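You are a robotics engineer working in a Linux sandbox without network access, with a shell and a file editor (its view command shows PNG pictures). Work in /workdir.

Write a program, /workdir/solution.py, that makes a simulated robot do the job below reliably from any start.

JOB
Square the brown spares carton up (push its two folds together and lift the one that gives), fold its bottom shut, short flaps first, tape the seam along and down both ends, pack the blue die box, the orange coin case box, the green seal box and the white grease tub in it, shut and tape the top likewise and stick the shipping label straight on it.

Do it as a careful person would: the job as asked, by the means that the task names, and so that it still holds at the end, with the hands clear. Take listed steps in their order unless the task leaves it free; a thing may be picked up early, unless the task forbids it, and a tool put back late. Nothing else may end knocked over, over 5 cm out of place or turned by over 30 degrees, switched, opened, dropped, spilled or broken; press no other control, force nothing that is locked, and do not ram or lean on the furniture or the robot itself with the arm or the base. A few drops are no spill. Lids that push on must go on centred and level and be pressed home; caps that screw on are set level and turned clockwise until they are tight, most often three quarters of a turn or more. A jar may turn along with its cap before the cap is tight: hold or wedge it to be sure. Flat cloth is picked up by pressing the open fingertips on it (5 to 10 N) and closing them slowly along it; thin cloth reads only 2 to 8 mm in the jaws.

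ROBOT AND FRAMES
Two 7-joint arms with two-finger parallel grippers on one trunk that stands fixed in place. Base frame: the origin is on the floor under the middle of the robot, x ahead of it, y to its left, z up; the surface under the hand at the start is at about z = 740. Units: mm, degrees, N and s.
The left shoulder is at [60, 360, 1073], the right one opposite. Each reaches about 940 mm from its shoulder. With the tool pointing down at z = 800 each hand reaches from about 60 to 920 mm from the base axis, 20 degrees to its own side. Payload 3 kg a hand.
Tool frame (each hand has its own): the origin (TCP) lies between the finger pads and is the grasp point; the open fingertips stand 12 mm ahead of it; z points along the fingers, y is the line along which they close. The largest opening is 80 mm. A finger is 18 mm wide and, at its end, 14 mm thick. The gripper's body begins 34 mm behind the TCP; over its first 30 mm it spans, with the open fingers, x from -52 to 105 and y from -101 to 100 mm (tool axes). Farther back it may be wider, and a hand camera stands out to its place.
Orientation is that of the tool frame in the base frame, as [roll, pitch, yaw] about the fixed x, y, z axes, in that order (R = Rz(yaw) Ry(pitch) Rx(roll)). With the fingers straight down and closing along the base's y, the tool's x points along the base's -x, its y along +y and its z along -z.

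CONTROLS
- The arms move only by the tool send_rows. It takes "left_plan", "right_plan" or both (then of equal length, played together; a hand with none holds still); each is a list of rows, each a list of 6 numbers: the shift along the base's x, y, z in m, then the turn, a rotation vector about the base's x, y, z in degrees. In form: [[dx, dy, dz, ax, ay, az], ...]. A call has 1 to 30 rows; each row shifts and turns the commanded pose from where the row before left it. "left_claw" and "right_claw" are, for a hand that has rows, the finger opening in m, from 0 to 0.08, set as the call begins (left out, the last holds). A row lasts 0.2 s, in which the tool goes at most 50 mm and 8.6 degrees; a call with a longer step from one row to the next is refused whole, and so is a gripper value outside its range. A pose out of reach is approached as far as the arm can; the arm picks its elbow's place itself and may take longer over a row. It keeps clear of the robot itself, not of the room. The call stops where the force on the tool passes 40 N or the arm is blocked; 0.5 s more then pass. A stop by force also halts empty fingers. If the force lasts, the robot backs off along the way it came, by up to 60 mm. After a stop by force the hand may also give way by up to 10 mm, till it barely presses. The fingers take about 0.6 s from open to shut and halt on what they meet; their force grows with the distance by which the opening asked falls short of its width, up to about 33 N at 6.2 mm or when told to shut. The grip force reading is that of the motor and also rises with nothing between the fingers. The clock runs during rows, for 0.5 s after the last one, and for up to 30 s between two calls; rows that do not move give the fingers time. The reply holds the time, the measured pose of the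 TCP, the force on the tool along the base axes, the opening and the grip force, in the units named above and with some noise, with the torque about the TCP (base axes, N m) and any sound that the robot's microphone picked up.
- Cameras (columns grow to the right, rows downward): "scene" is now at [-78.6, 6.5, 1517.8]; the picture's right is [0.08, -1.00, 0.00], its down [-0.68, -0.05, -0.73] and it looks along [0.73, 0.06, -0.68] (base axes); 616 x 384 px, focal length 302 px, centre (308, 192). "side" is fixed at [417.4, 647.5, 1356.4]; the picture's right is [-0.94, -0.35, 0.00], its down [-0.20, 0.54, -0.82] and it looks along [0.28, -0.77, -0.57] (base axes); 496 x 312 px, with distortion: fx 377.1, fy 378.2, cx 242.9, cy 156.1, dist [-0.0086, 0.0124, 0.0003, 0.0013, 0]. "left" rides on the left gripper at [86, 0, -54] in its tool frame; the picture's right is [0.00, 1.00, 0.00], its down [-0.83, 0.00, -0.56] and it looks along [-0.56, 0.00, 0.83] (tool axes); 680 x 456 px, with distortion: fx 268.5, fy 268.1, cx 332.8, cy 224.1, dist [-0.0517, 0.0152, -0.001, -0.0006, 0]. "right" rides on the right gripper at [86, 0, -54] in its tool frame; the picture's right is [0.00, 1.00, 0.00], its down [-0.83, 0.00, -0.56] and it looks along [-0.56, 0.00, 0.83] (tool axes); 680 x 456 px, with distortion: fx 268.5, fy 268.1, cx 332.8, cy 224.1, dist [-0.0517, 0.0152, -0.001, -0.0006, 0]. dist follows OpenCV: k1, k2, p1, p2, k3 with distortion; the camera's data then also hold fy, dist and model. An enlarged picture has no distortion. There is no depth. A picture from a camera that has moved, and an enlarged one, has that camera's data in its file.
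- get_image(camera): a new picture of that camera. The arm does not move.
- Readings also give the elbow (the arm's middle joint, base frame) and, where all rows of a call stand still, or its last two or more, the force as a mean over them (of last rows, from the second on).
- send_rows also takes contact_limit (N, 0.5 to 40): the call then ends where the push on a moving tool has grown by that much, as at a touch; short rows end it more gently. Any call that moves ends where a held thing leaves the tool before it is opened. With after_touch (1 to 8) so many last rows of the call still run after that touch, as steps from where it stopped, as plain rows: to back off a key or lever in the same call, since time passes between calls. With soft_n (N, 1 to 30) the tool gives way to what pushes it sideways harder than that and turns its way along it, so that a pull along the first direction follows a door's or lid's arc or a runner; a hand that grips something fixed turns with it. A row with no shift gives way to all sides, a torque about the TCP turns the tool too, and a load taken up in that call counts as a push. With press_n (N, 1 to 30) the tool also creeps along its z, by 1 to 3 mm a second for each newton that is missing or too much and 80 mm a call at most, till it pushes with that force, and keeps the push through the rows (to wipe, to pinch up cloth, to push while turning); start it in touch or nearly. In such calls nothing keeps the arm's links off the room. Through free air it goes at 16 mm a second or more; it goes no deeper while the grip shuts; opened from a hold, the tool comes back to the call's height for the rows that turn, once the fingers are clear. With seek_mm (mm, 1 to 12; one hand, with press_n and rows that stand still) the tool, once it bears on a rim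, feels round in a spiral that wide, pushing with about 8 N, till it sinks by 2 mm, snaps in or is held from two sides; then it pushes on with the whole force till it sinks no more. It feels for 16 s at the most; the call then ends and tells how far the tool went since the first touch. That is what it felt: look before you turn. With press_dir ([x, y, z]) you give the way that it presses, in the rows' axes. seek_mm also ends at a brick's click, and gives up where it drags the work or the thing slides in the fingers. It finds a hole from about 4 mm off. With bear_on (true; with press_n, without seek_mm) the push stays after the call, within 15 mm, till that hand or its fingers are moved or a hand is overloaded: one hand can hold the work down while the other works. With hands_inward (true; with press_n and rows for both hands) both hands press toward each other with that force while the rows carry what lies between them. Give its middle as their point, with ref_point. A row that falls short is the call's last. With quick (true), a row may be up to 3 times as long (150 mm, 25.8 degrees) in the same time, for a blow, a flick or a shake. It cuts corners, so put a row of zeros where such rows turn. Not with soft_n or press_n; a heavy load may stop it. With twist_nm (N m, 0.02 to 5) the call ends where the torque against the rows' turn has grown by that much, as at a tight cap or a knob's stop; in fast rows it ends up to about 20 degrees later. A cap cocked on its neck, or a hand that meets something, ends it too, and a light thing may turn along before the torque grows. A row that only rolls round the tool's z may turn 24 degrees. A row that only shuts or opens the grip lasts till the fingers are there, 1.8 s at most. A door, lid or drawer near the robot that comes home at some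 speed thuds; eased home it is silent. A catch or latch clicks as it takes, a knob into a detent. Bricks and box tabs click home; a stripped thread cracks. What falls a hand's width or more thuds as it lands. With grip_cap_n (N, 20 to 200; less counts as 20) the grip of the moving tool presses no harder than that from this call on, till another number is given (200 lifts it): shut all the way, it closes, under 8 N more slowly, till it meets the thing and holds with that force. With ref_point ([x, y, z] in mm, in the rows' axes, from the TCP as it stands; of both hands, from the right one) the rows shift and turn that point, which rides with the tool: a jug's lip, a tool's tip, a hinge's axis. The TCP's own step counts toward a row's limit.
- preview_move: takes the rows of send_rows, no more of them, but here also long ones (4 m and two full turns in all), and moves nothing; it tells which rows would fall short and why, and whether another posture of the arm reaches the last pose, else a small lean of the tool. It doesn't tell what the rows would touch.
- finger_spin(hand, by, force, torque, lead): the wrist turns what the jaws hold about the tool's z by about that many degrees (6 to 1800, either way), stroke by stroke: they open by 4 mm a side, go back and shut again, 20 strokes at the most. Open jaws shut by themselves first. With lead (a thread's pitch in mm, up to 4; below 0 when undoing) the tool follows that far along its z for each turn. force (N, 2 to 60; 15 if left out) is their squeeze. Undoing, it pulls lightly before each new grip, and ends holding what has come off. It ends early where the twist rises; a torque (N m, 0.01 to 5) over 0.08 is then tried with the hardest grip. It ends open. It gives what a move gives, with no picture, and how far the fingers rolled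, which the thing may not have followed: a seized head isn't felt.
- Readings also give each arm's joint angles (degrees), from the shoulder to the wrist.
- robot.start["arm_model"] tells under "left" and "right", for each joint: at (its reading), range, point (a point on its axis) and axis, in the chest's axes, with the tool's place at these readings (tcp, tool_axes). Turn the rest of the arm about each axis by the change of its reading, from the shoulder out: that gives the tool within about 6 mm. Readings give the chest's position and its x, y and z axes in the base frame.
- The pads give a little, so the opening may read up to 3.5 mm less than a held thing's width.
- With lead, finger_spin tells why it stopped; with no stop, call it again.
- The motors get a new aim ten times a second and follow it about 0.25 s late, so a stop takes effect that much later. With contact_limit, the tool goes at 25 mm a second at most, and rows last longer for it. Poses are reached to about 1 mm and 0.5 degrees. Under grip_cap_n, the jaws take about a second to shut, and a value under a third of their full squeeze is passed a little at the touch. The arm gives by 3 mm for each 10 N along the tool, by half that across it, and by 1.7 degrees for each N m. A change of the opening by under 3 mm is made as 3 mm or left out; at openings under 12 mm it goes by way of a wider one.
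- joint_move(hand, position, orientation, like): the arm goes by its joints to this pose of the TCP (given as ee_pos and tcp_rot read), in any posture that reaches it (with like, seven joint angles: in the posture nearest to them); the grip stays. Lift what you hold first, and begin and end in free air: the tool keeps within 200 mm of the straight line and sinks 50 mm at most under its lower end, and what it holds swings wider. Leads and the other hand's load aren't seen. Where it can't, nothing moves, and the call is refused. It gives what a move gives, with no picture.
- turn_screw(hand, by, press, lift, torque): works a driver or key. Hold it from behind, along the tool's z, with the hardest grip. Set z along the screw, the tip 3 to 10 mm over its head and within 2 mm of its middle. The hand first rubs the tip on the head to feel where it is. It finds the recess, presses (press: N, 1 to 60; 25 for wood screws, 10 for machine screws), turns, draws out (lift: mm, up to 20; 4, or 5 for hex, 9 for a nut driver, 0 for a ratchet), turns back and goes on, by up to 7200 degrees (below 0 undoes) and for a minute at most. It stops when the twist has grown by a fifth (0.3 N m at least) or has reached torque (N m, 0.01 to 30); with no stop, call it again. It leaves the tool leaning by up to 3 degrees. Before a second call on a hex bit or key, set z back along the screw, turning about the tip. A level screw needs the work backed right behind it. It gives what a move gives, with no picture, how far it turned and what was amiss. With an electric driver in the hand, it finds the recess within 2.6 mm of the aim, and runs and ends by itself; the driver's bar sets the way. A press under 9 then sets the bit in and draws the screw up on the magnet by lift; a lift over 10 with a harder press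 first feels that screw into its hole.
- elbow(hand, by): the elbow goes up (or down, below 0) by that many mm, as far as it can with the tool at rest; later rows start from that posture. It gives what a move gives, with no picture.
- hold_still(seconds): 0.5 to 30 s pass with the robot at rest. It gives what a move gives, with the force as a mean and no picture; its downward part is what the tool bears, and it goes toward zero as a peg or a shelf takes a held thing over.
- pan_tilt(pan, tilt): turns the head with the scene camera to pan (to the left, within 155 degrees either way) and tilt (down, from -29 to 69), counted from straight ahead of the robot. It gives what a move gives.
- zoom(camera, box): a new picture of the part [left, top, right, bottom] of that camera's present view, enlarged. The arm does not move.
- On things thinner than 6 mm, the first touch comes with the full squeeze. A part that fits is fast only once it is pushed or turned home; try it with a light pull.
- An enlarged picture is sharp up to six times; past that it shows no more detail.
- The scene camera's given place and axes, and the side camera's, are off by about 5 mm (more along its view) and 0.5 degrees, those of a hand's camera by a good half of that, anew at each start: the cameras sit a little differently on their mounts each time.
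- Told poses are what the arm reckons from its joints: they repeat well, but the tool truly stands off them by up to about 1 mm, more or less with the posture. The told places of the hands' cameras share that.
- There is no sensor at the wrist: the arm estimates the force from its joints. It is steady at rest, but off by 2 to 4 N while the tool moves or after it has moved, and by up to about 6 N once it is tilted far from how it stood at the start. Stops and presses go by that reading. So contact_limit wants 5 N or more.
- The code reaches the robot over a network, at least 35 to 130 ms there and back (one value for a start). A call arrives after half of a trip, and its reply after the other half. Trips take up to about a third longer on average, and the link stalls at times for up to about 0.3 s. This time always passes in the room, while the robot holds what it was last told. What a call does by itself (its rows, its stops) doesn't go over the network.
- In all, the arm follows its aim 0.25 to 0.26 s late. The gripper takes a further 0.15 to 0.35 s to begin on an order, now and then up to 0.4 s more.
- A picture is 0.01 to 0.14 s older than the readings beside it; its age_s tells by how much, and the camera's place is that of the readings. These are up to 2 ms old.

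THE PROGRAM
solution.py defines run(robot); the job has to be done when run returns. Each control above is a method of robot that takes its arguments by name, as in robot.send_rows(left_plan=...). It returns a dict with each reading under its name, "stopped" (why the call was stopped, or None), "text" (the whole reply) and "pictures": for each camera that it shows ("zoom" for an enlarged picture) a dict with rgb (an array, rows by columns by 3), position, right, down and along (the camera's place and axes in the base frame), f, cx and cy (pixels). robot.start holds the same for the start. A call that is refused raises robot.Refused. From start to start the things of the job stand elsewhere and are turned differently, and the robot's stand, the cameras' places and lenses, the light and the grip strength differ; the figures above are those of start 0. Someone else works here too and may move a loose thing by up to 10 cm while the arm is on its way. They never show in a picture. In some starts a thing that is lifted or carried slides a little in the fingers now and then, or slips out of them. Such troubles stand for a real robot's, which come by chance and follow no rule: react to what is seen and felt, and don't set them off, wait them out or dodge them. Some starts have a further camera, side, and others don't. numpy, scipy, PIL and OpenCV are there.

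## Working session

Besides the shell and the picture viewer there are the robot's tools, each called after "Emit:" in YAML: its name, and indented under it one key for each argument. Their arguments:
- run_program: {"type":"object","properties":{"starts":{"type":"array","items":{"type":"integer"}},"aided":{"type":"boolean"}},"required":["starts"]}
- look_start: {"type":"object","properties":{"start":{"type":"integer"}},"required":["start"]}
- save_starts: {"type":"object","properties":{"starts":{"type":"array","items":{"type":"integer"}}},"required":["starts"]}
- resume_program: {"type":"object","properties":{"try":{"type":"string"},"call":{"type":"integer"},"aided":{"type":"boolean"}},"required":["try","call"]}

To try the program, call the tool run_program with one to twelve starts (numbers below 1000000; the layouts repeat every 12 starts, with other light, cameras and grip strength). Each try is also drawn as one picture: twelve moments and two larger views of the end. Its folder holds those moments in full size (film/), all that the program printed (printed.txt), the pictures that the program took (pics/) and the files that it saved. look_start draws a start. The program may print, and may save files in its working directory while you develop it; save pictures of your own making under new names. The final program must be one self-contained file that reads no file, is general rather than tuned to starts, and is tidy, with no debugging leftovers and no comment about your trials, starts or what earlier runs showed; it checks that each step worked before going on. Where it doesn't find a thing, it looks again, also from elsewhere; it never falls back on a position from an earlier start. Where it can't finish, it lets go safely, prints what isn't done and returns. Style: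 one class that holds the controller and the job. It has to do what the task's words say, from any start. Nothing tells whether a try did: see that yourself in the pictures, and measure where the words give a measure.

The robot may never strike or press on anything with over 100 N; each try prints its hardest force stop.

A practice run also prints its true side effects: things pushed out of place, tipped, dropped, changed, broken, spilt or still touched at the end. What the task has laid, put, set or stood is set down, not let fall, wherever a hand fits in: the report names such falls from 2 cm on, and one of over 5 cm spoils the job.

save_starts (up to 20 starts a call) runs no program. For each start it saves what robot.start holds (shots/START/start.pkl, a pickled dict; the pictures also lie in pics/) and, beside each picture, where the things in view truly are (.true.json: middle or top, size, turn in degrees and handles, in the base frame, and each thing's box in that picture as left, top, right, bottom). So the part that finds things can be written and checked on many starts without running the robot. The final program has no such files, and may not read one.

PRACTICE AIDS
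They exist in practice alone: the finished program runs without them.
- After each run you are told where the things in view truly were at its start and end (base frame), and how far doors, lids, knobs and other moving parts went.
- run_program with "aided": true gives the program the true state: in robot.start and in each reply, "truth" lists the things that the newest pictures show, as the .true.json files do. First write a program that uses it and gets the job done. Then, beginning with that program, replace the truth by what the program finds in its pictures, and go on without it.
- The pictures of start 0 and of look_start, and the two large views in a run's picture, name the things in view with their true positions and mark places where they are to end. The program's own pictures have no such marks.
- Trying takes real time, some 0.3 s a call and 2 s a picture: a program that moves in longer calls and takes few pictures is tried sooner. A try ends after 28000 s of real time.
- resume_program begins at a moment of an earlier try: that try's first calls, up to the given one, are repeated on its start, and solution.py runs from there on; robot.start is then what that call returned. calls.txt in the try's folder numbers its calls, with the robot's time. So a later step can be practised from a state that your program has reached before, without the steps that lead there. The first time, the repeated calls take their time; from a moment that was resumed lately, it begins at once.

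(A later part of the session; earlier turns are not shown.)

```bash
cd /workdir/v2; cat e_tape.py
```

```text
    # ------------------------------------------------------------------ taping

    def gun_in(self, view):
        """The gun's grip point and heading, and whether it lies on its wrong side; None if the view doesn't show it."""
        for flipped, materials, shape in ((False, ['red'], GUN), (True, ['red', 'tape'], FLIPPED_GUN)):
            grade, x, y, yaw = self.search([view], 'red', materials, shape, range(-180, 180, 6), 600,
                                           lambda point: self.on_table(point + 40 * X) or self.on_table(point - 40 * X))
            self.last = grade
            if grade > 0.6:
                return vec(x, y, GUN_HEIGHT), wrap(yaw), flipped
        return None

    def see_gun(self, near, from_here=True):
        """The point at which the gun is gripped and the way that it points, looked for around near."""
        above = vec(min(near[0] - 40, 720), min(near[1], WORK_Y - 230), TABLE + 185)
        offsets = (0, 0, 0), (-60, -110, 100), (-60, 110, 100), (0, -200, 100)
        spots = [None] * from_here + [above + vec(*offset) for offset in offsets]
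        self.gun_near, yaw, self.gun_flipped = self.find('tape gun', 'right', spots, self.gun_in)
        return self.gun_near, yaw

    def gun_hub(self, point, yaw):
        """The top of the gun's roll."""
        return at_height(point, TABLE) + turn(Z, yaw) @ (GUN_HUB * (1, -1 if self.gun_flipped else 1, 1))

    def off_carton(self, point):
        """The shift that takes a gun at point far enough to the right of the carton to turn it."""
        return -max(0, (point - self.mid) @ self.across + 370) * self.across * (0.5, 1, 1)

    def hover_over_gun(self, pose, height, claw):
        if self.aim['right'][0][2] > TABLE + 120 or abs(self.camera_heading('right') - pose.camera) > 30:
            self.rise('right', TABLE + 200)
            self.swing('right', at_height(pose.point, TABLE + 200), pose.camera, pose.tilt, pose.roll, claw=claw)
        return self.swing('right', pose.point + height * Z, pose.camera, pose.tilt, pose.roll, claw=claw)

    def gun_grasp(self, point, yaw):
        """The grasp of the handle, close to the head, or None. If the wrist needs it, the hand is backwards."""
        grip = point + self.gun_flipped * (3 * Z - 26 * heading(yaw))
        for turned, tilt in ((180, 0), (540, 0), (180, -7), (360, 0)):
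            if self.reaches('right', grip, yaw + turned, tilt, stretch=716) and self.has_room(None, grip, yaw + turned, tilt, 52):
                return SimpleNamespace(point=grip, camera=yaw + turned, tilt=tilt, roll=0, backwards=turned == 360)
        return None

    def grip_gun(self, point, yaw):
        """Closes the right hand on the gun's handle and returns the grasp; None after a miss or if there is none."""
        steady = False
        for _ in range(4):
            grasp = self.gun_grasp(point, yaw)
            if grasp is None:
                self.slide_gun(self.gun_hub(point, yaw))
                return None
            self.hover_over_gun(grasp, *((45, 52) if steady else (60, 80)))
            if steady:
                break
            last, (point, yaw) = point, self.see_gun(point)
            steady = np.linalg.norm(point - last) < 15
            point = point + steady * heading(yaw) * ((last - point) @ heading(yaw)) / 2
        else:
            return None
        self.go('right', (grasp.point, None, 5), contact_limit=14, rest=1)
        if np.linalg.norm(self.pose('right')[0] - grasp.point) < 5 and 19 < self.grip('right', 0, grip_cap_n=200) < 25:
            return grasp
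        self.grip('right', 52)
        self.rise('right', TABLE + 130)
        return None

    def slide_gun(self, hub):
        """Presses the shut fingertips on the gun's roll and slides it to where there is room to grip it."""
        target = vec(710, -510, hub[2])
        touch = self.touch_for('right', None, np.array([hub, (hub + target + self.off_carton(hub)) / 2, target]), 716)
        self.need(touch, 'the tape gun lies out of reach')
        if self.hover_over_gun(touch, 40, 0):
            self.go('right', (touch.point - 10 * Z, None, 3), contact_limit=7)
            z = self.pose('right')[0][2] - 2
            self.go('right', (at_height(touch.point, z), None, 1), *[(at_height(p, z), None, 10) for p in touch.way[1:]], rest=1)
            self.gun_near = target
        self.rise('right', TABLE + 200)

    def drag_gun_round(self, grasp):
        """Turns the gun on the table, from a backward grasp, till its handle points towards the robot."""
        start = grasp.point + 3 * Z
        self.gun_near = vec(self.edge + 120, -500, start[2])
        self.go('right', (start + self.off_carton(start), None), step=12)
        self.swing('right', self.gun_near, 310, step=12, spin=5)
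        self.grip('right', 52)
        self.rise('right', TABLE + 200)

    def take_gun(self):
        """Finds the gun, grips it by its handle, close to its head, and brings it next to the carton."""
        for _ in range(8):
            point, yaw = self.see_gun(self.gun_near, False)
            self.gun_place = self.gun_place or (point, yaw)
            if self.gun_flipped or np.linalg.norm((point - self.aim['left'][0])[:2]) < 260:
                self.home('left')
            grasp = self.grip_gun(point, yaw)
            if grasp and grasp.backwards:
                self.drag_gun_round(grasp)
            elif grasp:
                self.load, self.dropped = ('right', 'gun'), False
                self.gun_shift, self.gun_droop = np.zeros(3), 0.0
                lifted = at_height(grasp.point, GUN_HEIGHT + 30)
                self.go('right', (grasp.point + 20 * Z, None, 10), (lifted, None), (lifted + self.off_carton(lifted), None, 30))
                if self.holds_gun():
                    self.swing('right', vec(735, -480, GUN_HEIGHT + 40), 180)
                if self.holds_gun() and self.gun_flipped:
                    self.turn_gun_over()
                if self.holds_gun():
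                    return
        raise RuntimeError('cannot take the tape gun')

    def turn_gun_over(self):
        """Hangs the gun from the left hand, which turns it half round by the end of its handle, and takes it back."""
        facing, grip = 60, vec(600, 0, TABLE + 415)
        level, back, end = frame(heading(facing), Z), -heading(facing), grip + (GUN_HANDLE - 13) * Z
        aside = grip + vec(60, -330, 0), level
        self.home('left')
        self.swing('left', end + vec(0, 220, 45), facing, claw=50)
        self.go('right', (vec(700, -450, TABLE + 300), DOWN), aside, rest=2)
        if self.holds_gun() and self.handle_in_hand():
            tool = level @ turn(Y, -self.gun_droop)
            if self.go('right', (grip + 22 * Z - tool @ self.gun_shift, tool), rest=2):
                self.go('left', (end + 45 * Z, None), rest=1)
                if self.go('left', (end, None, 5), contact_limit=10, rest=1) and self.grip('left', 0) > 15:
                    self.grip('right', 52)
                    self.shift('right', 130 * back, step=20)
                    self.swing('left', end, facing + 180)
                    self.go('right', (grip + 50 * back, level), (grip + 2 * back, None, 6), rest=1)
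                    self.grip('right', 0)
                    self.gun_shift, self.gun_droop, self.gun_flipped = np.zeros(3), 0.0, False
                self.grip('left', 50)
                self.go('left', (end + 45 * Z, None, 15), (end + vec(0, 220, 45), None))
            self.go('right', aside)
        self.home('left')

    def holds_gun(self):
        if self.load and (self.dropped or self.opening('right') < 12):
            self.load, self.dropped = None, False
            self.gun_near = self.pose('right')[0]
            self.grip('right', 80)
        return self.load is not None

    def level_gun(self):
        """Brings the gun to the right of the carton, with the fingers down; by the arm's joints if its wrist locks."""
        level = vec(640, -450, TABLE + 300), DOWN
        if not self.go('right', level, rest=1) and self.holds_gun():
            self.go('right', (vec(560, -430, TABLE + 450), None))
            self.call('joint_move', hand='right', position=[620, -480, TABLE + 450], orientation=[180, 0, 180], like=POSTURE)
            self.settle('right')
            self.go('right', level, rest=1)

    def lay_gun(self, point, yaw):
        """Lays the gun down with its handle at point, unless it slips out on the way."""
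        self.level_gun()
        if self.holds_gun():
            self.handle_in_hand()
            rotation = tilted(180 + yaw, 0) @ turn(Y, -self.gun_droop)
            point = point - rotation @ (self.gun_shift * Z)
            while not self.reaches('right', point, 180 + yaw, -self.gun_droop, stretch=718):
                point = point - 4 * X
            self.go('right', (point + 55 * Z, rotation))
        if self.holds_gun():
            self.lower('right', point)
        if self.holds_gun():
            self.need(self.pose('right')[0][2] < point[2] + 45, 'the tape gun cannot be laid down')
            self.release('right')
            self.gun_near = point
            self.go('right', (point + 55 * Z, None, 20))

    def put_gun_back(self):
        """Lays the gun down where it was found, and looks whether it lies there."""
        for _ in range(4):
            self.lay_gun(*self.gun_place)
            point, yaw = self.see_gun(self.gun_near, False)
            middle, wanted = (p + 20 * heading(a) for p, a in ((point, yaw), self.gun_place))
            if np.linalg.norm(middle - wanted) < 35 and abs(wrap(yaw - self.gun_place[1])) < 18 and not self.gun_flipped:
                return
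            self.take_gun()
        raise RuntimeError('the tape gun is not back in its place')

    def gun_pose(self, point, rake):
        """The hand's pose with the roller's middle at point and the handle rake above the way it rolls."""
        ahead = -self.along
        rotation = frame(np.cross(ahead, Z), cos(rake) * ahead + sin(rake) * Z)
        tool = rotation @ turn(Y, -self.gun_droop)
        return point - rotation @ ROLLER - tool @ self.gun_shift, tool

    def roll(self, top, *stations, **options):
        """Takes the roller through stations (along the seam from its middle, above the top, rake)."""
        path = [self.gun_pose(at_height(self.mid + self.along * u, top + z), rake) for u, z, rake in stations]
        arrived = self.go('right', *path, rest=2, **options)
        self.need(self.holds_gun(), 'the tape gun has slipped out')
        self.need(arrived or 'contact_limit' in options, 'the tape gun has met something')

    def hold_beside_seam(self, top):
        """Moves the left hand from the seam to the rim of the left flap, out of the gun's way."""
        rotation = frame(-sin(35) * self.across - cos(35) * Z, self.across)
        point = at_height(self.mid - 30 * self.along + 64 * self.across, top + 5.5)
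        self.go('left', (self.aim['left'][0] + 30 * Z - 20 * self.along, None, 10),
                (point + 120 * self.across - 80 * self.along + 50 * Z, rotation), rest=2)
        self.settle('left')
        self.go('left', (point + 20 * self.across + 30 * Z, rotation), (point + 14 * Z, None, 10), (point, None, 3), claw=80, rest=1)

    def listen(self, stretch):
        """Notes the stretch as taped if tape has just been heard to run; returns whether it is taped."""
        if 'rip' in self.heard:
            self.taped.add(stretch)
        self.heard = ''
        return stretch in self.taped

    def tape_end(self, stretch, top, side, first, last, rake, least):
        """Rolls along the far (side 1) or near (side -1) end wall between two heights, harder till the tape runs."""
        wall = LENGTH / 2 + BOARD + ROLLER_RADIUS
        for push in (least, least + 5, least + 10):
            self.roll(top, (side * (wall + 8), first, rake), (side * (wall - push), first, rake), step=3)
            self.heard = ''
            self.roll(top, (side * (wall - push - 3), last, rake), step=4.5)
            if self.listen(stretch):
                return
            self.roll(top, (side * (wall + 8), last, rake), step=8)

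    def touch_down(self, top, unloaded):
        """Sets the roller on the far end of the top, and learns from the touch how far the gun has slid in the hand."""
        end, radius, holding = LENGTH / 2 + BOARD, ROLLER_RADIUS, self.aim['left']
        self.roll(top, (end + 6, 0, 90), (end + 6, radius + 12, 90), (end - 6, radius + 12, 90), step=5)
        self.roll(top, (end - 6, radius - 16, 90), step=1.5, contact_limit=6)
        expected, _ = self.gun_pose(at_height(self.mid + self.along * (end - 6), top + radius - 3), 90)
        self.gun_shift[0] -= (self.pose('right')[0] - expected)[2]
        self.go('left', holding, step=3)
        for _ in range(4):
            self.roll(top, (end - 12, radius - 3, 90), step=1.5)
            missing = 9 - (self.force('right') - unloaded)[2]
            if abs(missing) < 2:
                break
            self.gun_shift[0] += np.clip(missing / 2.7, -2.5, 2.5)

    def lay_tape(self, top):
        """Rolls the tape up the far end, along the seam and down the near end, and parts it.

        Notes in taped the stretches on which tape was heard to come off the gun. A gun that has drooped shows
        that the grip is slack: it is pushed farther at the far end, and held flatter at the near one.
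        """
        end, radius = LENGTH / 2 + BOARD, ROLLER_RADIUS
        self.go('right', (vec(735, -470, TABLE + 135), DOWN), self.gun_pose(vec(715, -460, TABLE + 100), 90))
        self.need(self.holds_gun(), 'the tape gun has slipped out')
        self.go('right', self.gun_pose(at_height(self.mid + (end + 20) * self.along - 190 * self.across, top + 55), 90))
        self.need(self.holds_gun(), 'the tape gun has slipped out')
        self.roll(top, (end + 35, 70, 90))
        self.settle('right')
        self.need(self.handle_in_hand(), 'the tape gun sits badly in the hand')
        self.roll(top, (end + 26, 20, 90), (end + 24, -TAB, 90), step=20)
        unloaded, slack = self.force('right'), max(0, self.gun_droop)
        self.tape_end('far end', top, 1, -TAB, -10, 90, 9 + slack / 3)
        self.touch_down(top, unloaded)
        self.heard = ''
        self.roll(top, (-8, radius - 3, 90), step=6)
        self.listen('far half')
        self.hold_beside_seam(top)
        self.roll(top, *[(u, radius - np.interp(u, [-100, -8], [4.5, 3]), np.interp(u, [-100, -8], [40, 90]))
                         for u in span(-18, 8 - end, 10)], step=8, spin=3)
        self.listen('near half')
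        rake = 26 - 0.6 * slack
        self.roll(top, (-end - 4, 9, 37), (-end - 16, 5, rake + 7), (-end - 19, -6, rake), step=3, spin=2.5)
        self.tape_end('near end', top, -1, -8, -TAB, rake, 9)
        self.roll(top, (-end - 20, -TAB, 28), step=5)
        self.roll(top, (-end - 60, -52, 48), (-end - 110, -50, 70), (-end - 165, -30, 90), step=20, spin=6)
        self.roll(top, (-end - 150, 60, 90))

    def tape_seen(self, top):
        """Whether looks from both ends show the tape along the seam and well down the end walls."""
        end, height = LENGTH / 2 + BOARD, top - TABLE
        self.go('left', (self.aim['left'][0] + 120 * self.across, None))
        shares = []
        for side, beyond, camera, tilt in ((-1, 17, 180, -15), (1, 0, 350, 5)):
            spot = at_height(self.mid + side * (end + beyond) * self.along - 60 * self.across, top + 125)
            self.swing('right', spot, camera + self.yaw, tilt)
            view = self.look('right')
            stretches = [cloud((0, side * (end - 10)), (-10, 10), (height, height)),
                         cloud((side * end,) * 2, (-10, 10), (height - 38, height - 16))]
            shares += [sample(view, evidence(view, 'tape'), points) for points in placed(stretches, *self.mid[:2], self.yaw)]
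        self.last = [np.mean(s > 0) for s in shares], [np.mean(np.isfinite(s)) for s in shares]
        return all(np.sum(values > 0) >= 0.75 * np.sum(np.isfinite(values)) for values in shares)
```

```bash
cd /workdir/v2; cat a_head.py b_ctrl.py g_label.py truth.py
```

```text
"""Squares a flat carton, shuts and tapes its bottom, packs it, shuts and tapes its top and labels it.

Lengths are in mm and angles in degrees, in the robot's base frame. A pose is (point, rotation matrix).
"""
import itertools
from types import SimpleNamespace

import cv2
import numpy as np
from scipy.ndimage import map_coordinates
from scipy.optimize import minimize
from scipy.spatial.transform import Rotation

X, Y, Z = np.eye(3)
HANDS = {'left': 1, 'right': -1}
SHOULDERS = {hand: np.array([60.0, 360.0 * side, 1073.0]) for hand, side in HANDS.items()}
POSTURE = [5, -12, -3, 132, 0, 61, 0]
DOWN = np.diag([-1.0, 1.0, -1.0])
TABLE = 740.0

LENGTH, WIDTH, HEIGHT, FLAP, BOARD = 220.0, 150.0, 101.0, 75.0, 3.4
RIM_INVERTED, RIM_UPRIGHT, FLOOR = TABLE + 177.0, TABLE + 103.0, TABLE + 3.4
WORK_INSET, WORK_Y, WORK_YAW = 98.0, -110.0, -14.0

GUN_HANDLE, GUN_HEIGHT, HANDLE_WIDTH = 118.0, TABLE + 29, 22.0
GUN_HUB = np.array([73.0, 26.5, 58.0])
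ROLLER, ROLLER_RADIUS = np.array([-177.0, -33.0, 0.0]), 12.0
TAB = 50.0
LABEL_LENGTH, LABEL_WIDTH, LABEL_HEIGHT, LABEL_FOLD = 114.0, 76.0, TABLE + 75, 19.0
LABEL_GRIP, LABEL_ASIDE = 29.0, 35.0

GOODS = {'blue': (70.0, 50.0, 40.0), 'orange': (65.0, 50.0, 35.0), 'green': (75.0, 45.0, 25.0), 'red': (48.0, 48.0, 38.0)}
NAMES = {'blue': 'die box', 'orange': 'coin case box', 'green': 'seal box', 'red': 'grease tub'}
LYING = 52.0
TOUCH_POSTURES = sorted(itertools.product(range(-45, 405, 15), (0, 15, -15, 30, -28, 45, 58), (0, -15, 15, -28, 28)),
                        key=lambda angles: 0.15 * abs(angles[0] - 190) + abs(angles[1]) + abs(angles[2]))
PARKING, PARKING_FROM = {'green': 560, 'red': 480, 'blue': 400, 'orange': 320}, 320
# In packing order: jaws on the long side, the hand's tilt, the place to the left of the seam, how far from the
# middle and how far below the top it is gripped, and what it lies on. All stay clear of the short flaps' sweep.
PACKING = {'blue': (True, 25, -45, 0, 4, None), 'orange': (False, 18, 22, 20, 2, None),
           'green': (False, 15, 26, 24, 8, 'orange'), 'red': (False, 15, -44, 0, 20, 'blue')}


def vec(*values):
    return np.array(values, float)


def unit(v):
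    return v / np.linalg.norm(v)


def sin(angle):
    return np.sin(np.radians(angle))


def cos(angle):
    return np.cos(np.radians(angle))


def heading(angle):
    return vec(cos(angle), sin(angle), 0)


def bearing(v):
    return np.degrees(np.arctan2(v[1], v[0]))


def wrap(angle, period=360):
    return (angle + period / 2) % period - period / 2


def at_height(point, z):
    return vec(point[0], point[1], z)


def turn(axis, angle):
    return Rotation.from_rotvec(unit(axis) * angle, degrees=True).as_matrix()


def turn_vector(matrix):
    return Rotation.from_matrix(matrix).as_rotvec(degrees=True)


def frame(z, x):
    """The tool's rotation with its fingers along z and its camera towards x."""
    z = unit(z)
    x = unit(x - z * (x @ z))
    return np.column_stack([x, np.cross(z, x), z])


def tilted(camera, tilt, roll=0):
    """Fingers down, tilted towards the camera's side, which faces the heading camera, and rolled sideways."""
    return frame(heading(camera) * sin(tilt) - Z * cos(tilt), heading(camera)) @ turn(X, roll)


def span(first, last, step):
    return np.linspace(first, last, int(np.ceil(abs(last - first) / step)) + 1)


class CartonJob:
    """The controller of both arms, the eyes and the steps of the job."""

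    def __init__(self, robot):
        self.robot = robot
        self.state = robot.start
        self.aim = {hand: self.pose(hand) for hand in HANDS}
        self.heard, self.taped, self.seam_held = '', set(), False
        self.edge = None
        self.mid, self.yaw, self.flaps, self.views = None, None, [], []
        self.gun_near, self.gun_place = vec(760, -560, GUN_HEIGHT), None
        self.gun_shift, self.gun_droop, self.gun_flipped = np.zeros(3), 0.0, False
        self.goods, self.label, self.overview = {}, None, None
        self.carton_block, self.packed_height, self.blocked = None, {}, set()
        self.load, self.dropped = None, False
        self.mount = dict.fromkeys(HANDS, np.zeros(3))
        self.table_tone = dict.fromkeys(HANDS, vec(0, -0.14, 4.45))

    # ------------------------------------------------------------------ control

    def call(self, name, **arguments):
        reply = getattr(self.robot, name)(**arguments)
        if 'left_ee_pos' in reply:
            self.state = reply
        self.heard += ' '.join(line for line in reply['text'].split('\n') if line.startswith('heard'))
        self.dropped = self.dropped or 'held thing left' in reply['text']
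        return reply

    def pose(self, hand):
        rotation = Rotation.from_euler('xyz', self.state[hand + '_tcp_rot'], degrees=True)
        return vec(*self.state[hand + '_ee_pos']), rotation.as_matrix()

    def force(self, hand):
        return vec(*self.state[hand + '_ft_force'])

    def opening(self, hand):
        return self.state[hand + '_grip_width']

    def move(self, paths, step=45, spin=8, claws=None, rest=0, **options):
        """Takes each hand through its waypoints (point, rotation[, mm a row]); None keeps a value.

        Returns False if the motion ended early; a stop leaves both hands commanded to where they are.
        """
        rows = {hand: [] for hand in paths}
        poses = {hand: [self.aim[hand]] for hand in paths}
        for index in range(max(map(len, paths.values()))):
            legs, count = {}, 1
            for hand, path in paths.items():
                point, rotation, *pace = path[min(index, len(path) - 1)]
                p, r = poses[hand][-1]
                shift = np.zeros(3) if point is None else point - p
                twist = np.zeros(3) if rotation is None else turn_vector(rotation @ r.T)
                legs[hand] = shift, twist
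                need = max(np.linalg.norm(shift) / (pace[0] if pace else step), np.linalg.norm(twist) / spin)
                count = max(count, int(np.ceil(need - 1e-6)))
            for hand, (shift, twist) in legs.items():
                delta = Rotation.from_rotvec(twist / count, degrees=True).as_matrix()
                for _ in range(count):
                    p, r = poses[hand][-1]
                    poses[hand].append((p + shift / count, delta @ r))
                    rows[hand].append([*map(float, shift / count / 1000), *map(float, twist / count)])
        for hand in paths:
            rows[hand] += [[0.0] * 6] * rest
            poses[hand] += poses[hand][-1:] * rest
        total = len(rows[hand])
        size = int(np.ceil(total / np.ceil(total / 30)))
        idle = {hand: self.pose(hand) for hand in HANDS if hand not in paths}
        jaws = {hand + '_claw': float(width) / 1000 for hand, width in (claws or {}).items()}
        for first in range(0, total, size):
            plans = {hand + '_plan': rows[hand][first:first + size] for hand in paths}
            reply = self.call('send_rows', **plans, **jaws, **options)
            jaws = {}
            if reply['stopped'] or 'out of reach' in reply['text']:
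                self.settle(*paths)
                self.aim.update(idle if reply['stopped'] else {})
                return False
            for hand in paths:
                self.aim[hand] = poses[hand][min(first + size, total)]
        return True

    def settle(self, *hands):
        """Takes the measured poses for the commanded ones."""
        for hand in hands:
            self.aim[hand] = self.pose(hand)

    def go(self, hand, *path, claw=None, **options):
        return self.move({hand: list(path)}, claws=None if claw is None else {hand: claw}, **options)

    def shift(self, hand, offset, **options):
        return self.go(hand, (self.aim[hand][0] + offset, None), **options)

    def grip(self, hand, width, **options):
        self.go(hand, (None, None), claw=width, rest=3, **options)
        return self.opening(hand)

    def draw_back(self, hand):
        """Takes a hand that has met something away from the carton and up."""
        outward = unit(at_height(self.pose(hand)[0] - self.mid, 0))
        self.shift(hand, 15 * (outward + Z), step=5)
        self.shift(hand, 100 * Z, step=20)

    def need(self, condition, complaint):
        if not condition:
            raise RuntimeError(complaint)

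    def camera_heading(self, hand):
        """Where the camera's side faces, counted on past a full turn as the last joint is."""
        point, rotation = self.aim[hand]
        rough = 180 + bearing(point - SHOULDERS[hand]) + HANDS[hand] * self.state[hand + '_joint angles'][6]
        return rough + wrap(bearing(rotation[:, 0]) - rough)

    def swing(self, hand, point, camera, tilt=0, roll=0, **options):
        """Takes a hand that points roughly down to point, turning it the way round that its wrist allows."""
        start, rotation = self.aim[hand]
        first = vec(self.camera_heading(hand), *np.degrees([np.arcsin(rotation[2, 0]), np.arctan2(-rotation[2, 1], -rotation[2, 2])]))
        change = vec(camera, tilt, roll) - first
        path = []
        for share in np.linspace(0, 1, 2 + int(abs(change[0]) / 24))[1:]:
            angles, place = first + change * share, start + (point - start) * share
            while share < 1 and self.stretch(hand, place, *angles) > 708:
                place = place + 6 * unit(SHOULDERS[hand] - place) * (1, 1, 0)
            path.append((place, tilted(*angles)))
        return self.go(hand, *path, rest=2, **options)

    @staticmethod
    def stretch(hand, point, camera, tilt, roll=0):
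        """The distance from the shoulder to the wrist in this pose."""
        axis = tilted(camera, tilt, roll)[:, 2]
        flange = point - 207 * axis - SHOULDERS[hand]
        return np.linalg.norm(flange - 88 * unit(flange - axis * (flange @ axis)))

    def reaches(self, hand, point, camera, tilt, roll=0, stretch=708):
        """Whether the arm can hold this pose, with its last joint and its stretch within their limits."""
        flange = point - 207 * tilted(camera, tilt, roll)[:, 2] - SHOULDERS[hand]
        last_joint = HANDS[hand] * (camera - 180 - bearing(flange))
        return -195 < last_joint < 114 and self.stretch(hand, point, camera, tilt, roll) < stretch

    def home(self, *hands, claw=None, then=None):
        """Raises the hands and draws them aside, fingers down and elbows up; then takes them to these points."""
        places = {hand: vec(520, WORK_Y + 380 * HANDS[hand], TABLE + 340) for hand in hands}
        claws = None if claw is None else dict.fromkeys(hands, claw)
        self.seam_held = self.seam_held and 'left' not in hands
        upright = all(np.abs(turn_vector(self.aim[hand][1] @ DOWN.T)).max() < 30 for hand in hands)
        paths = {hand: [(at_height(self.aim[hand][0], max(self.aim[hand][0][2], TABLE + 300)), None)] for hand in hands}
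        if not (upright and then):
            self.move({hand: paths[hand] + [(places[hand], DOWN)] for hand in hands}, claws=claws)
            for hand in hands:
                joints = self.state[hand + '_joint angles']
                if np.abs(np.subtract(joints, POSTURE)).max() > 60:
                    self.call('joint_move', hand=hand, position=list(places[hand]), orientation=[180, 0, 180], like=POSTURE)
            self.settle(*hands)
            paths = {hand: [] for hand in hands}
        if then:
            self.move({hand: paths[hand] + [(at_height(then[hand], max(then[hand][2], TABLE + 300)), DOWN), (then[hand], None)]
                       for hand in hands}, claws=claws, rest=2)

    @property
    def along(self):
        return heading(self.yaw)

    @property
    def across(self):
        return heading(self.yaw + 90)


    # ------------------------------------------------------------------ label

    def push_aside(self):
        """Slides the shut carton to the right, to give the hand room in front of the feeder."""
        rotation = frame(-sin(40) * self.across - cos(40) * Z, self.across)
        target = vec(self.edge + WORK_INSET + 5, WORK_Y - 110, TABLE)
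        start = at_height(self.mid + self.across * (WIDTH / 2 + 32), TABLE + 60)
        finish = at_height(target + self.across * (WIDTH / 2 + 17), start[2])
        self.go('left', (start + 130 * Z, rotation), (start, None, 25), (start - 15 * self.across, None, 5),
                (finish, None, 14), (finish + 30 * self.across + 20 * Z, None, 20),
                (finish + 60 * self.across + 150 * Z, None), claw=80)
        self.mid = target

    @staticmethod
    def label_pose(fold, way, tilt, grasp):
        """The hand's pose when the label's stiff end rises by tilt from the line at fold.

        The grasp tells how far the label is turned in the jaws, and how far ahead of them and aside its fold is.
        """
        skew, depth, aside = grasp
        slope, side = way * cos(tilt) - Z * sin(tilt), np.cross(Z, way)
        return fold - slope * depth - side * aside, frame(slope * cos(skew) + side * sin(skew), side)

    def see_label(self):
        above = vec(min(self.label[0][0] - 60, 720), self.label[0][1], TABLE + 260)
        self.label = self.find('label', 'left', [above, above + vec(-50, 70, 50), above + vec(-20, -70, 50)], self.label_in)
        fold, way = self.label
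        return fold, way, (max(0.0, bearing(fold - SHOULDERS['left']) + 30 - bearing(way)), LABEL_GRIP, 0)

    def draw_label(self, top):
        """Draws the label from its feeder by the free end, and returns the grasp."""
        self.home('right')
        fold, way, grasp = self.see_label()
        point, rotation = self.label_pose(fold - 100 * way, way, 32, grasp)
        carton = SimpleNamespace(point=self.mid, yaw=self.yaw, size=(LENGTH + 8, WIDTH + 8, top - TABLE))
        if any(hits(HAND @ rotation.T + point + ahead * way, [carton], 22) for ahead in (0, 50, 100)):
            self.push_aside()
            self.see_standing(RIM_UPRIGHT, 90, 90)
            self.home('right')
            fold, way, grasp = self.see_label()

        def pose(back, above):
            return self.label_pose(fold - back * way + above * Z, way, 32, grasp)

        self.go('left', pose(40, 90), pose(35, 0), (*pose(0, 0), 6), claw=60)
        self.grip('left', 0, grip_cap_n=200)
        self.go('left', pose(15, 5), pose(70, 25), (*pose(100, top + 110 - fold[2]), 25), step=6)
        return grasp

    def label_in_hand(self, grasp):
        """Measures the left hand's grasp of the label with the right camera; None if it shows no label there."""
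        view = self.look('right')
        point, rotation = self.pose('left')
        hand = [np.vstack([block((-11, 11), (-16, 16), (14,)), block((-14, 14), (-32, 32), (-34,))]),
                block((-28, 28), (-103, 103), (-32, -96)), block((0, 108), (-24, 24), (-34, -78))]
        view.open &= silhouette(view, [part @ rotation.T + point for part in hand]) == 0

        def shape(*values):
            return [part @ rotation.T + point for part in held_label(*values)]

        view.light += 0.75 - np.percentile(view.light[silhouette(view, shape(*grasp)[1:]) > 0], 70)
        maps = [filled(evidence(view, 'white')) * view.open]
        starts = block(grasp[0] + np.arange(-45, 46, 5), grasp[1] + vec(0, -10, 10), vec(0, -12, 12))
        start = max(starts, key=lambda start: covered([view], maps, shape(*start)))
        values, grade = fit([view], maps, shape, start, (4, 4, 4))
        self.last = grade
        return tuple(values) if grade > 0.62 else None

    def lay_label(self, place, grasp):
        """Lays the label with its fold at place, far end first, and draws the fingers off it."""
        u, spare = self.along, max(0, LABEL_GRIP - grasp[1]) * sin(53)
        path = [self.label_pose(place + ahead * u + above * Z, u, tilt, grasp) for ahead, above, tilt in
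                ((29, 100, 35), (29, 64, 35), (27, 56, 35), (17, 45, 38), (8, 30, 44), (2, 14, 50), (0, 3 + spare, 53))]
        self.go('left', (*path[0], 10), *path[1:], step=3, spin=3, rest=4)
        self.grip('left', 14)
        self.go('left', (path[-1][0] - 40 * u, None), (path[-1][0] - 45 * u + 130 * Z, None, 12), step=3)

    def label_on_carton(self, place):
        """The label's middle and its angle to the seam, if it lies with its fold near place."""
        grade, x, y, yaw = self.search([self.look('right')], 'white', ['white'], label(place[2]), range(-45, 16, 15), 2500,
                                       lambda point: np.linalg.norm((point - place - LABEL_FOLD * self.along)[:2]) < 35)
        return (vec(x, y, place[2]), wrap(yaw - self.yaw, 180)) if grade > 0.7 else None

    def press_label(self, middle, angle):
        """Dabs the label down with both fingertips, from one end to the other."""
        path = []
        for ahead in (45, 15, -15, -45):
            point = middle + ahead * heading(self.yaw + angle) + 10 * Z
            path += [(point + 9 * Z, None, 12), (point, None, 3), (point, None), (point + 9 * Z, None, 6)]
        self.shift('left', 230 * self.across)
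        self.swing('right', path[0][0] + 90 * Z, 180 + self.yaw + angle, claw=36)
        self.go('right', (path[0][0] + 20 * Z, None, 25), *path, (path[-1][0] + 60 * Z, None))

    def stick_label(self):
        """Sticks the label beside the tape, along the seam. If it stays on the finger, it is gripped and laid again."""
        top, seen = RIM_UPRIGHT + BOARD, None
        for _ in range(5):
            grasp = seen or self.draw_label(top)
            place = at_height(self.mid + LABEL_ASIDE * self.across - LABEL_FOLD * self.along, top)
            self.go('left', self.label_pose(place + 29 * self.along + 100 * Z, self.along, 35, grasp), step=25)
            self.swing('right', place + 85 * self.along - 75 * self.across + 240 * Z, 290 + self.yaw, -6, claw=80)
            seen = self.label_in_hand(grasp)
            self.lay_label(place, seen or grasp)
            found = self.label_on_carton(place)
            if found:
                self.press_label(*found)
                self.need(abs(found[1]) < 10, f'the label is {found[1]:.0f} degrees askew')
                return
            self.grip('left', 0)
        raise RuntimeError('the label is not on the carton')

    # ------------------------------------------------------------------ the job

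    def square_up(self):
        """Brings the flat carton to the work place, opens it and stands it up with its bottom flaps on top."""
        for _ in range(6):
            above = vec(min(self.mid[0] - 40, 700), self.mid[1] - 60, TABLE + 290)
            self.see_flat([above, above + vec(-50, -90, 40), above + vec(-50, 90, 40)])
            if np.linalg.norm(self.mid - vec(self.edge + WORK_INSET, WORK_Y - 10, TABLE)) > 22 or abs(self.yaw + 90) > 7:
                self.drag_flat()
                continue
            self.open_flat()
            lean = self.see_carton(self.watch(TABLE + 200), tube, (0,), (8,))
            if lean is not None and abs(lean[0]) < 20:
                break
        else:
            raise RuntimeError('the carton does not open')

    def stand_carton(self):
        self.stand_up()
        self.see_standing(RIM_INVERTED)
        self.centre_carton(RIM_INVERTED)

    def centre_carton(self, rim):
        """Brings the open carton to the work place."""
        for _ in range(4):
            self.swing_round()
            self.see_standing(rim)
            if np.linalg.norm(self.mid - vec(self.edge + WORK_INSET, WORK_Y, TABLE)) < 25 and abs(self.yaw - WORK_YAW) < 8:
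                return
        raise RuntimeError('the carton does not come to the work place')

    def shut(self, rim):
        """Folds the upper flaps, short ones first, and leaves the left hand holding them down."""
        for _ in range(3):
            before = self.mid
            self.fold_short_flaps(rim)
            self.see_standing(rim, 90, min(self.flaps))
            if np.linalg.norm(self.mid - before) < 20 and self.fold_long_flaps(rim):
                return
            self.see_standing(rim, 90, 0)
        raise RuntimeError('the flaps do not fold')

    def pass_gun(self, top):
        """Takes the gun, rolls it over the seam and lays it back; after a mishap, it begins again."""
        for _ in range(5):
            self.take_gun()
            try:
                if self.seam_held:
                    self.lay_tape(top)
                break
            except RuntimeError:
                self.draw_back('right')
            if self.holds_gun():
                self.put_gun_back()
        else:
            raise RuntimeError('the tape gun does not get over the seam')
        self.put_gun_back()

    def tape(self, rim):
        """Tapes the seam that the left hand holds down, till the tape has been heard to run and is seen."""
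        self.taped = set()
        for _ in range(4):
            if not self.seam_held:
                self.see_standing(rim, 90, 60)
                self.need(self.fold_long_flaps(rim), 'the long flaps jam')
            self.pass_gun(rim + BOARD)
            if len(self.taped) == 4:
                self.see_standing(rim, 90, 90)
                if self.tape_seen(rim + BOARD):
                    return
        raise RuntimeError('the tape does not go on')

    def set_upright(self):
        self.turn_over()
        self.see_standing(RIM_UPRIGHT)
        self.spread_long_flaps()
        self.see_standing(RIM_UPRIGHT, 0, -60)

    def steps(self):
        return [('look round', self.survey),
                ('move the goods aside', self.clear_goods),
                ('square the carton up', self.square_up),
                ('stand the carton up', self.stand_carton),
                ('fold the bottom shut', lambda: self.shut(RIM_INVERTED)),
                ('tape the bottom', lambda: self.tape(RIM_INVERTED)),
                ('turn the carton upright', self.set_upright),
                ('pack the goods', self.pack),
                ('fold the top shut', lambda: self.shut(RIM_UPRIGHT)),
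                ('tape the top', lambda: self.tape(RIM_UPRIGHT)),
                ('stick the label on', self.stick_label)]

    def let_go(self):
        """Sets down what a hand still holds."""
        hand, thing = self.load or (None, None)
        if thing == 'gun':
            self.put_gun_back()
        elif thing:
            self.go(hand, (at_height(self.aim[hand][0], TABLE + 16), None, 5), contact_limit=7)
            self.grip(hand, 80)

    def work(self):
        steps = self.steps()
        try:
            while steps:
                steps[0][1]()
                steps.pop(0)
        except (RuntimeError, self.robot.Refused) as error:
            print(f'Stopped because {error}. Not done: ' + '; '.join(name for name, _ in steps))
        try:
            self.let_go()
            self.home(*HANDS)
        except (RuntimeError, self.robot.Refused) as error:
            print(f'The hands are not clear because {error}.')

GUN_GRIP=58
_log=open('log.txt','w')
def say(*a):
    _log.write(' '.join(str(x) for x in a)+'\n'); _log.flush()
np.set_printoptions(precision=1,suppress=True,linewidth=200)
KNOWN=('time:','chest','head pan','left joints allow','right joints allow','stops so far','heard')+tuple(h+k for h in('left_','right_') for k in('ee_pos','tcp_rot','ft_force','moment','grip_width','grasp_force','joint angles','elbow:','mean force'))
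import sys
class Dev(CartonJob):
    loud=True
    def __init__(s,robot):
        s.T={}; s.n=0; s.cams={}; super().__init__(robot); s.take(robot.start)
    def take(s,d):
        for c,p in (d.get('pictures') or {}).items(): s.cams[c]=p
        for x in d.get('truth') or []: s.T[x['name'].replace('brown spares ','')]=dict(x,t=s.n)
    def call(s,name,**kw):
        s.n+=1; d=super().call(name,**kw); s.take(d)
        if name not in('get_image','zoom','preview_move'):
            odd=[l for l in d['text'].split('\n') if not l.startswith(KNOWN)]
            if (odd or d['stopped']) and 'as much as was asked' not in str(odd): say('   !!',s.n,str(odd or d['stopped'])[:200])
        return d
    def move(s,paths,**kw):
        k=len(s.heard); ok=super().move(paths,**kw)
        if s.loud or not ok:
            f=sys._getframe(1)
            while f.f_code.co_name in('go','shift','grip'): f=f.f_back
            o=[]
            for h in paths:
                e=s.pose(h)[0]-s.aim[h][0]; o.append(f"{h[0]}{s.pose(h)[0].round().astype(int)}"+(f" e{e}" if np.abs(e).max()>2 else '')+(f" F{s.force(h).round().astype(int)}" if np.abs(s.force(h)).max()>3.5 else '')+f" w{s.opening(h):.0f}")
            say(f"#{s.n} {s.state['time']:.0f}s {f.f_code.co_name[:12]}",*o,s.heard[k:].replace('heard: ',''))
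        return ok
    def q(s,*hs):
        for h in hs or HANDS: say('   q',h,np.round(s.state[h+'_joint angles']).astype(int))
    def pic(s,c='scene'): return s.call('get_image',camera=c)['pictures'][c]
    def peek(s,c,P,r):
        if c in HANDS:
            p,R=s.pose(c); A=R@np.column_stack([[0,1,0],[-.828,0,-.561],[-.561,0,.828]]); k=dict(position=p+R@vec(86,0,-54),right=A[:,0],down=A[:,1],along=A[:,2],f=268.5,cx=332.8,cy=224.1); W,H=680,456
        else:
            k=s.cams.get(c) or s.pic(c); H,W=k['rgb'].shape[:2]
        d=np.array(P,float)-k['position']; z=d@k['along']; u=k['cx']+k['f']*(d@k['right'])/z; v=k['cy']+k['f']*(d@k['down'])/z
        half=min(W/2,k['f']*r/z); hh=half*H/W; u=np.clip(u,half,W-half); v=np.clip(v,hh,H-hh)
        return s.call('zoom',camera=c,box=[int(u-half),int(v-hh),int(u+half),int(v+hh)])
    def tell(s):
        t=s.T.get('carton',{}); say('   carton',t.get('centre'),'yaw',t.get('yaw'),'tilt',t.get('tilt'),t.get('t'),'|',' '.join(f"{''.join(w[0] for w in n.split()[1:])}={x['now']:.0f}"+('' if x['t']>=s.n-1 else '?') for n,x in sorted(s.T.items(),key=lambda kv:kv[0].split()[::-1]) if 'now' in x and abs(x['now'])>1.5 and n!='carton back wall'))
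    NM={'blue':'blue die box','orange':'orange coin case box','green':'green seal box','red':'white grease tub'}
    def fresh(s,name):
        t=s.T.get(name); return t if t and t['t']>=s.n-1 else None
    def see_goods(s,colour,*a,**k):
        g=super().see_goods(colour,*a,**k); t=s.fresh(s.NM[colour])
        say('  see',colour,g.point[:2],'%.0f'%g.yaw,'' if g.flat else g.size,'g',*['%.2f'%x for x in s.last],*(['err',(g.point-t['centre'])[:2],'%.0f'%wrap(g.yaw-t['yaw'],180)*(colour!='red'),'tilt %s'%t['tilt'] if t['tilt'] else ''] if t else [])); return g
    def see_flat(s,*a):
        super().see_flat(*a); t=s.fresh('carton'); say('  flat',s.mid[:2],'%.1f'%s.yaw,*(['err',(s.mid-t['centre'])[:2],'%.1f'%wrap(s.yaw-t['yaw'],180)] if t else []))
    def label_in(s,view):
        r=super().label_in(view); t=s.fresh('shipping label')
        if r and t: say('  label',r[0],'%.1f'%bearing(r[1]),'err',r[0]+19*r[1]-t['centre'],'%.1f'%wrap(bearing(r[1])-t['yaw']-90,180))
        return r
    def label_in_hand(s,g):
        r=super().label_in_hand(g); t=s.fresh('shipping label'); o=[]
        if t:
            p,R=s.pose('left'); w=heading(t['yaw']); n=R[:,1]; w=unit(w-Z*(w@n)/n[2]); w=w*np.sign(w@R[:,0]); k=np.degrees(np.arctan2(w@R[:,2],w@R[:,0])); o=['true %.1f'%k,turn(Y,k)@R.T@(vec(*t['centre'])-p)]
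        say('  label in hand',np.array(g),'->',r and np.array(r),'g%.2f'%s.last,*o); return r
    def label_on_carton(s,*a):
        r=super().label_on_carton(*a); t=s.fresh('shipping label')
        if r: say('  label on: u %.0f v %.0f angle %.1f'%((r[0]-s.mid)@s.along,(r[0]-s.mid)@s.across,r[1]),t and (r[0]-t['centre'],wrap(t['yaw']+90-s.yaw,180),t['tilt'],t['foot_top_z']))
        return r
    def see_carton(s,views,shape,*a):
        r=super().see_carton(views,shape,*a); t=s.fresh('carton'); o=[]
        if t:
            f=at_height(t['centre'],TABLE); y=s.yaw+wrap(t['yaw']-s.yaw,180); d=s.mid-f
            o=['err u %.1f v %.1f yaw %.1f'%(d@heading(y),abs(d@heading(y+90))-76.7*(shape is not tube),s.yaw-y)]
        say('  carton',s.mid[:2],'%.1f'%s.yaw,r and np.array(r),'grade %.2f'%s.last,*o)
        if t: s.tell()
        return r
    def see_gun(s,*a):
        p,y=super().see_gun(*a); t=s.fresh('red tape gun')
        say('  gun',p[:2],'%.1f'%y,'g%.2f'%s.last+' FLIPPED'*s.gun_flipped,*(['err',(p-GUN_GRIP*heading(t['yaw'])-t['handles'][0])[:2],'%.1f'%wrap(y-t['yaw'])] if t else [])); return p,y
    def handle_in_hand(j):
        r=super().handle_in_hand(); t=j.fresh('red tape gun'); o=[]
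        if t:
            p,R=j.pose('right'); h=R.T@(vec(*t['handles'][0])-p); c=R.T@(vec(*t['centre'])-p); d=np.degrees(np.arctan2(c[2]-h[2],h[0]-c[0])); o=['true %.1f'%d,h-turn(Y,d)@vec(GUN_GRIP,0,0)]
        say('  in hand %.1f'%j.gun_droop,j.gun_shift,*o); return r
    def listen(s,k):
        n=s.heard.count('rip'); r=super().listen(k); say('  listen',k,n,r)
        if k=='near end': s.q('right')
        return r
    def tape_seen(s,*a):
        r=super().tape_seen(*a); say('  cover',r,np.round(np.array(s.last)*100).tolist()); return r
    def in_carton(s,c):
        r=super().in_carton(c); t=s.fresh(s.NM[c]); d=t and vec(*t['centre'])-s.mid
        say('  in carton',c,r and np.array(r),t and (vec(d@s.along,d@s.across),t['foot_top_z'],t['tilt'],round(wrap(t['yaw']-s.yaw,180)))); return r
import pickle,base64,traceback
def work(robot,first=0,last=99,state=None,loud=True):
    j=Dev(robot); j.loud=loud
    if state: vars(j).update(pickle.loads(base64.b64decode(state)))
    if state and first<8 and first!=5: j.overview=j.look('left')
    try:
        for i,(name,step) in list(enumerate(j.steps()))[first:last+1]:
            pickle.dump({k:v for k,v in vars(j).items() if k not in('robot','state','overview','views','T','cams','loud')},open(f'cp{i}.pkl','wb'))
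            say(f'== {i} {name} @{j.n} {j.state["time"]:.0f}s'); step()
        j.home(*HANDS); say('== done',j.state['time'])
    except Exception:
        say(traceback.format_exc()[-700:]); j.pic()
    return j
```

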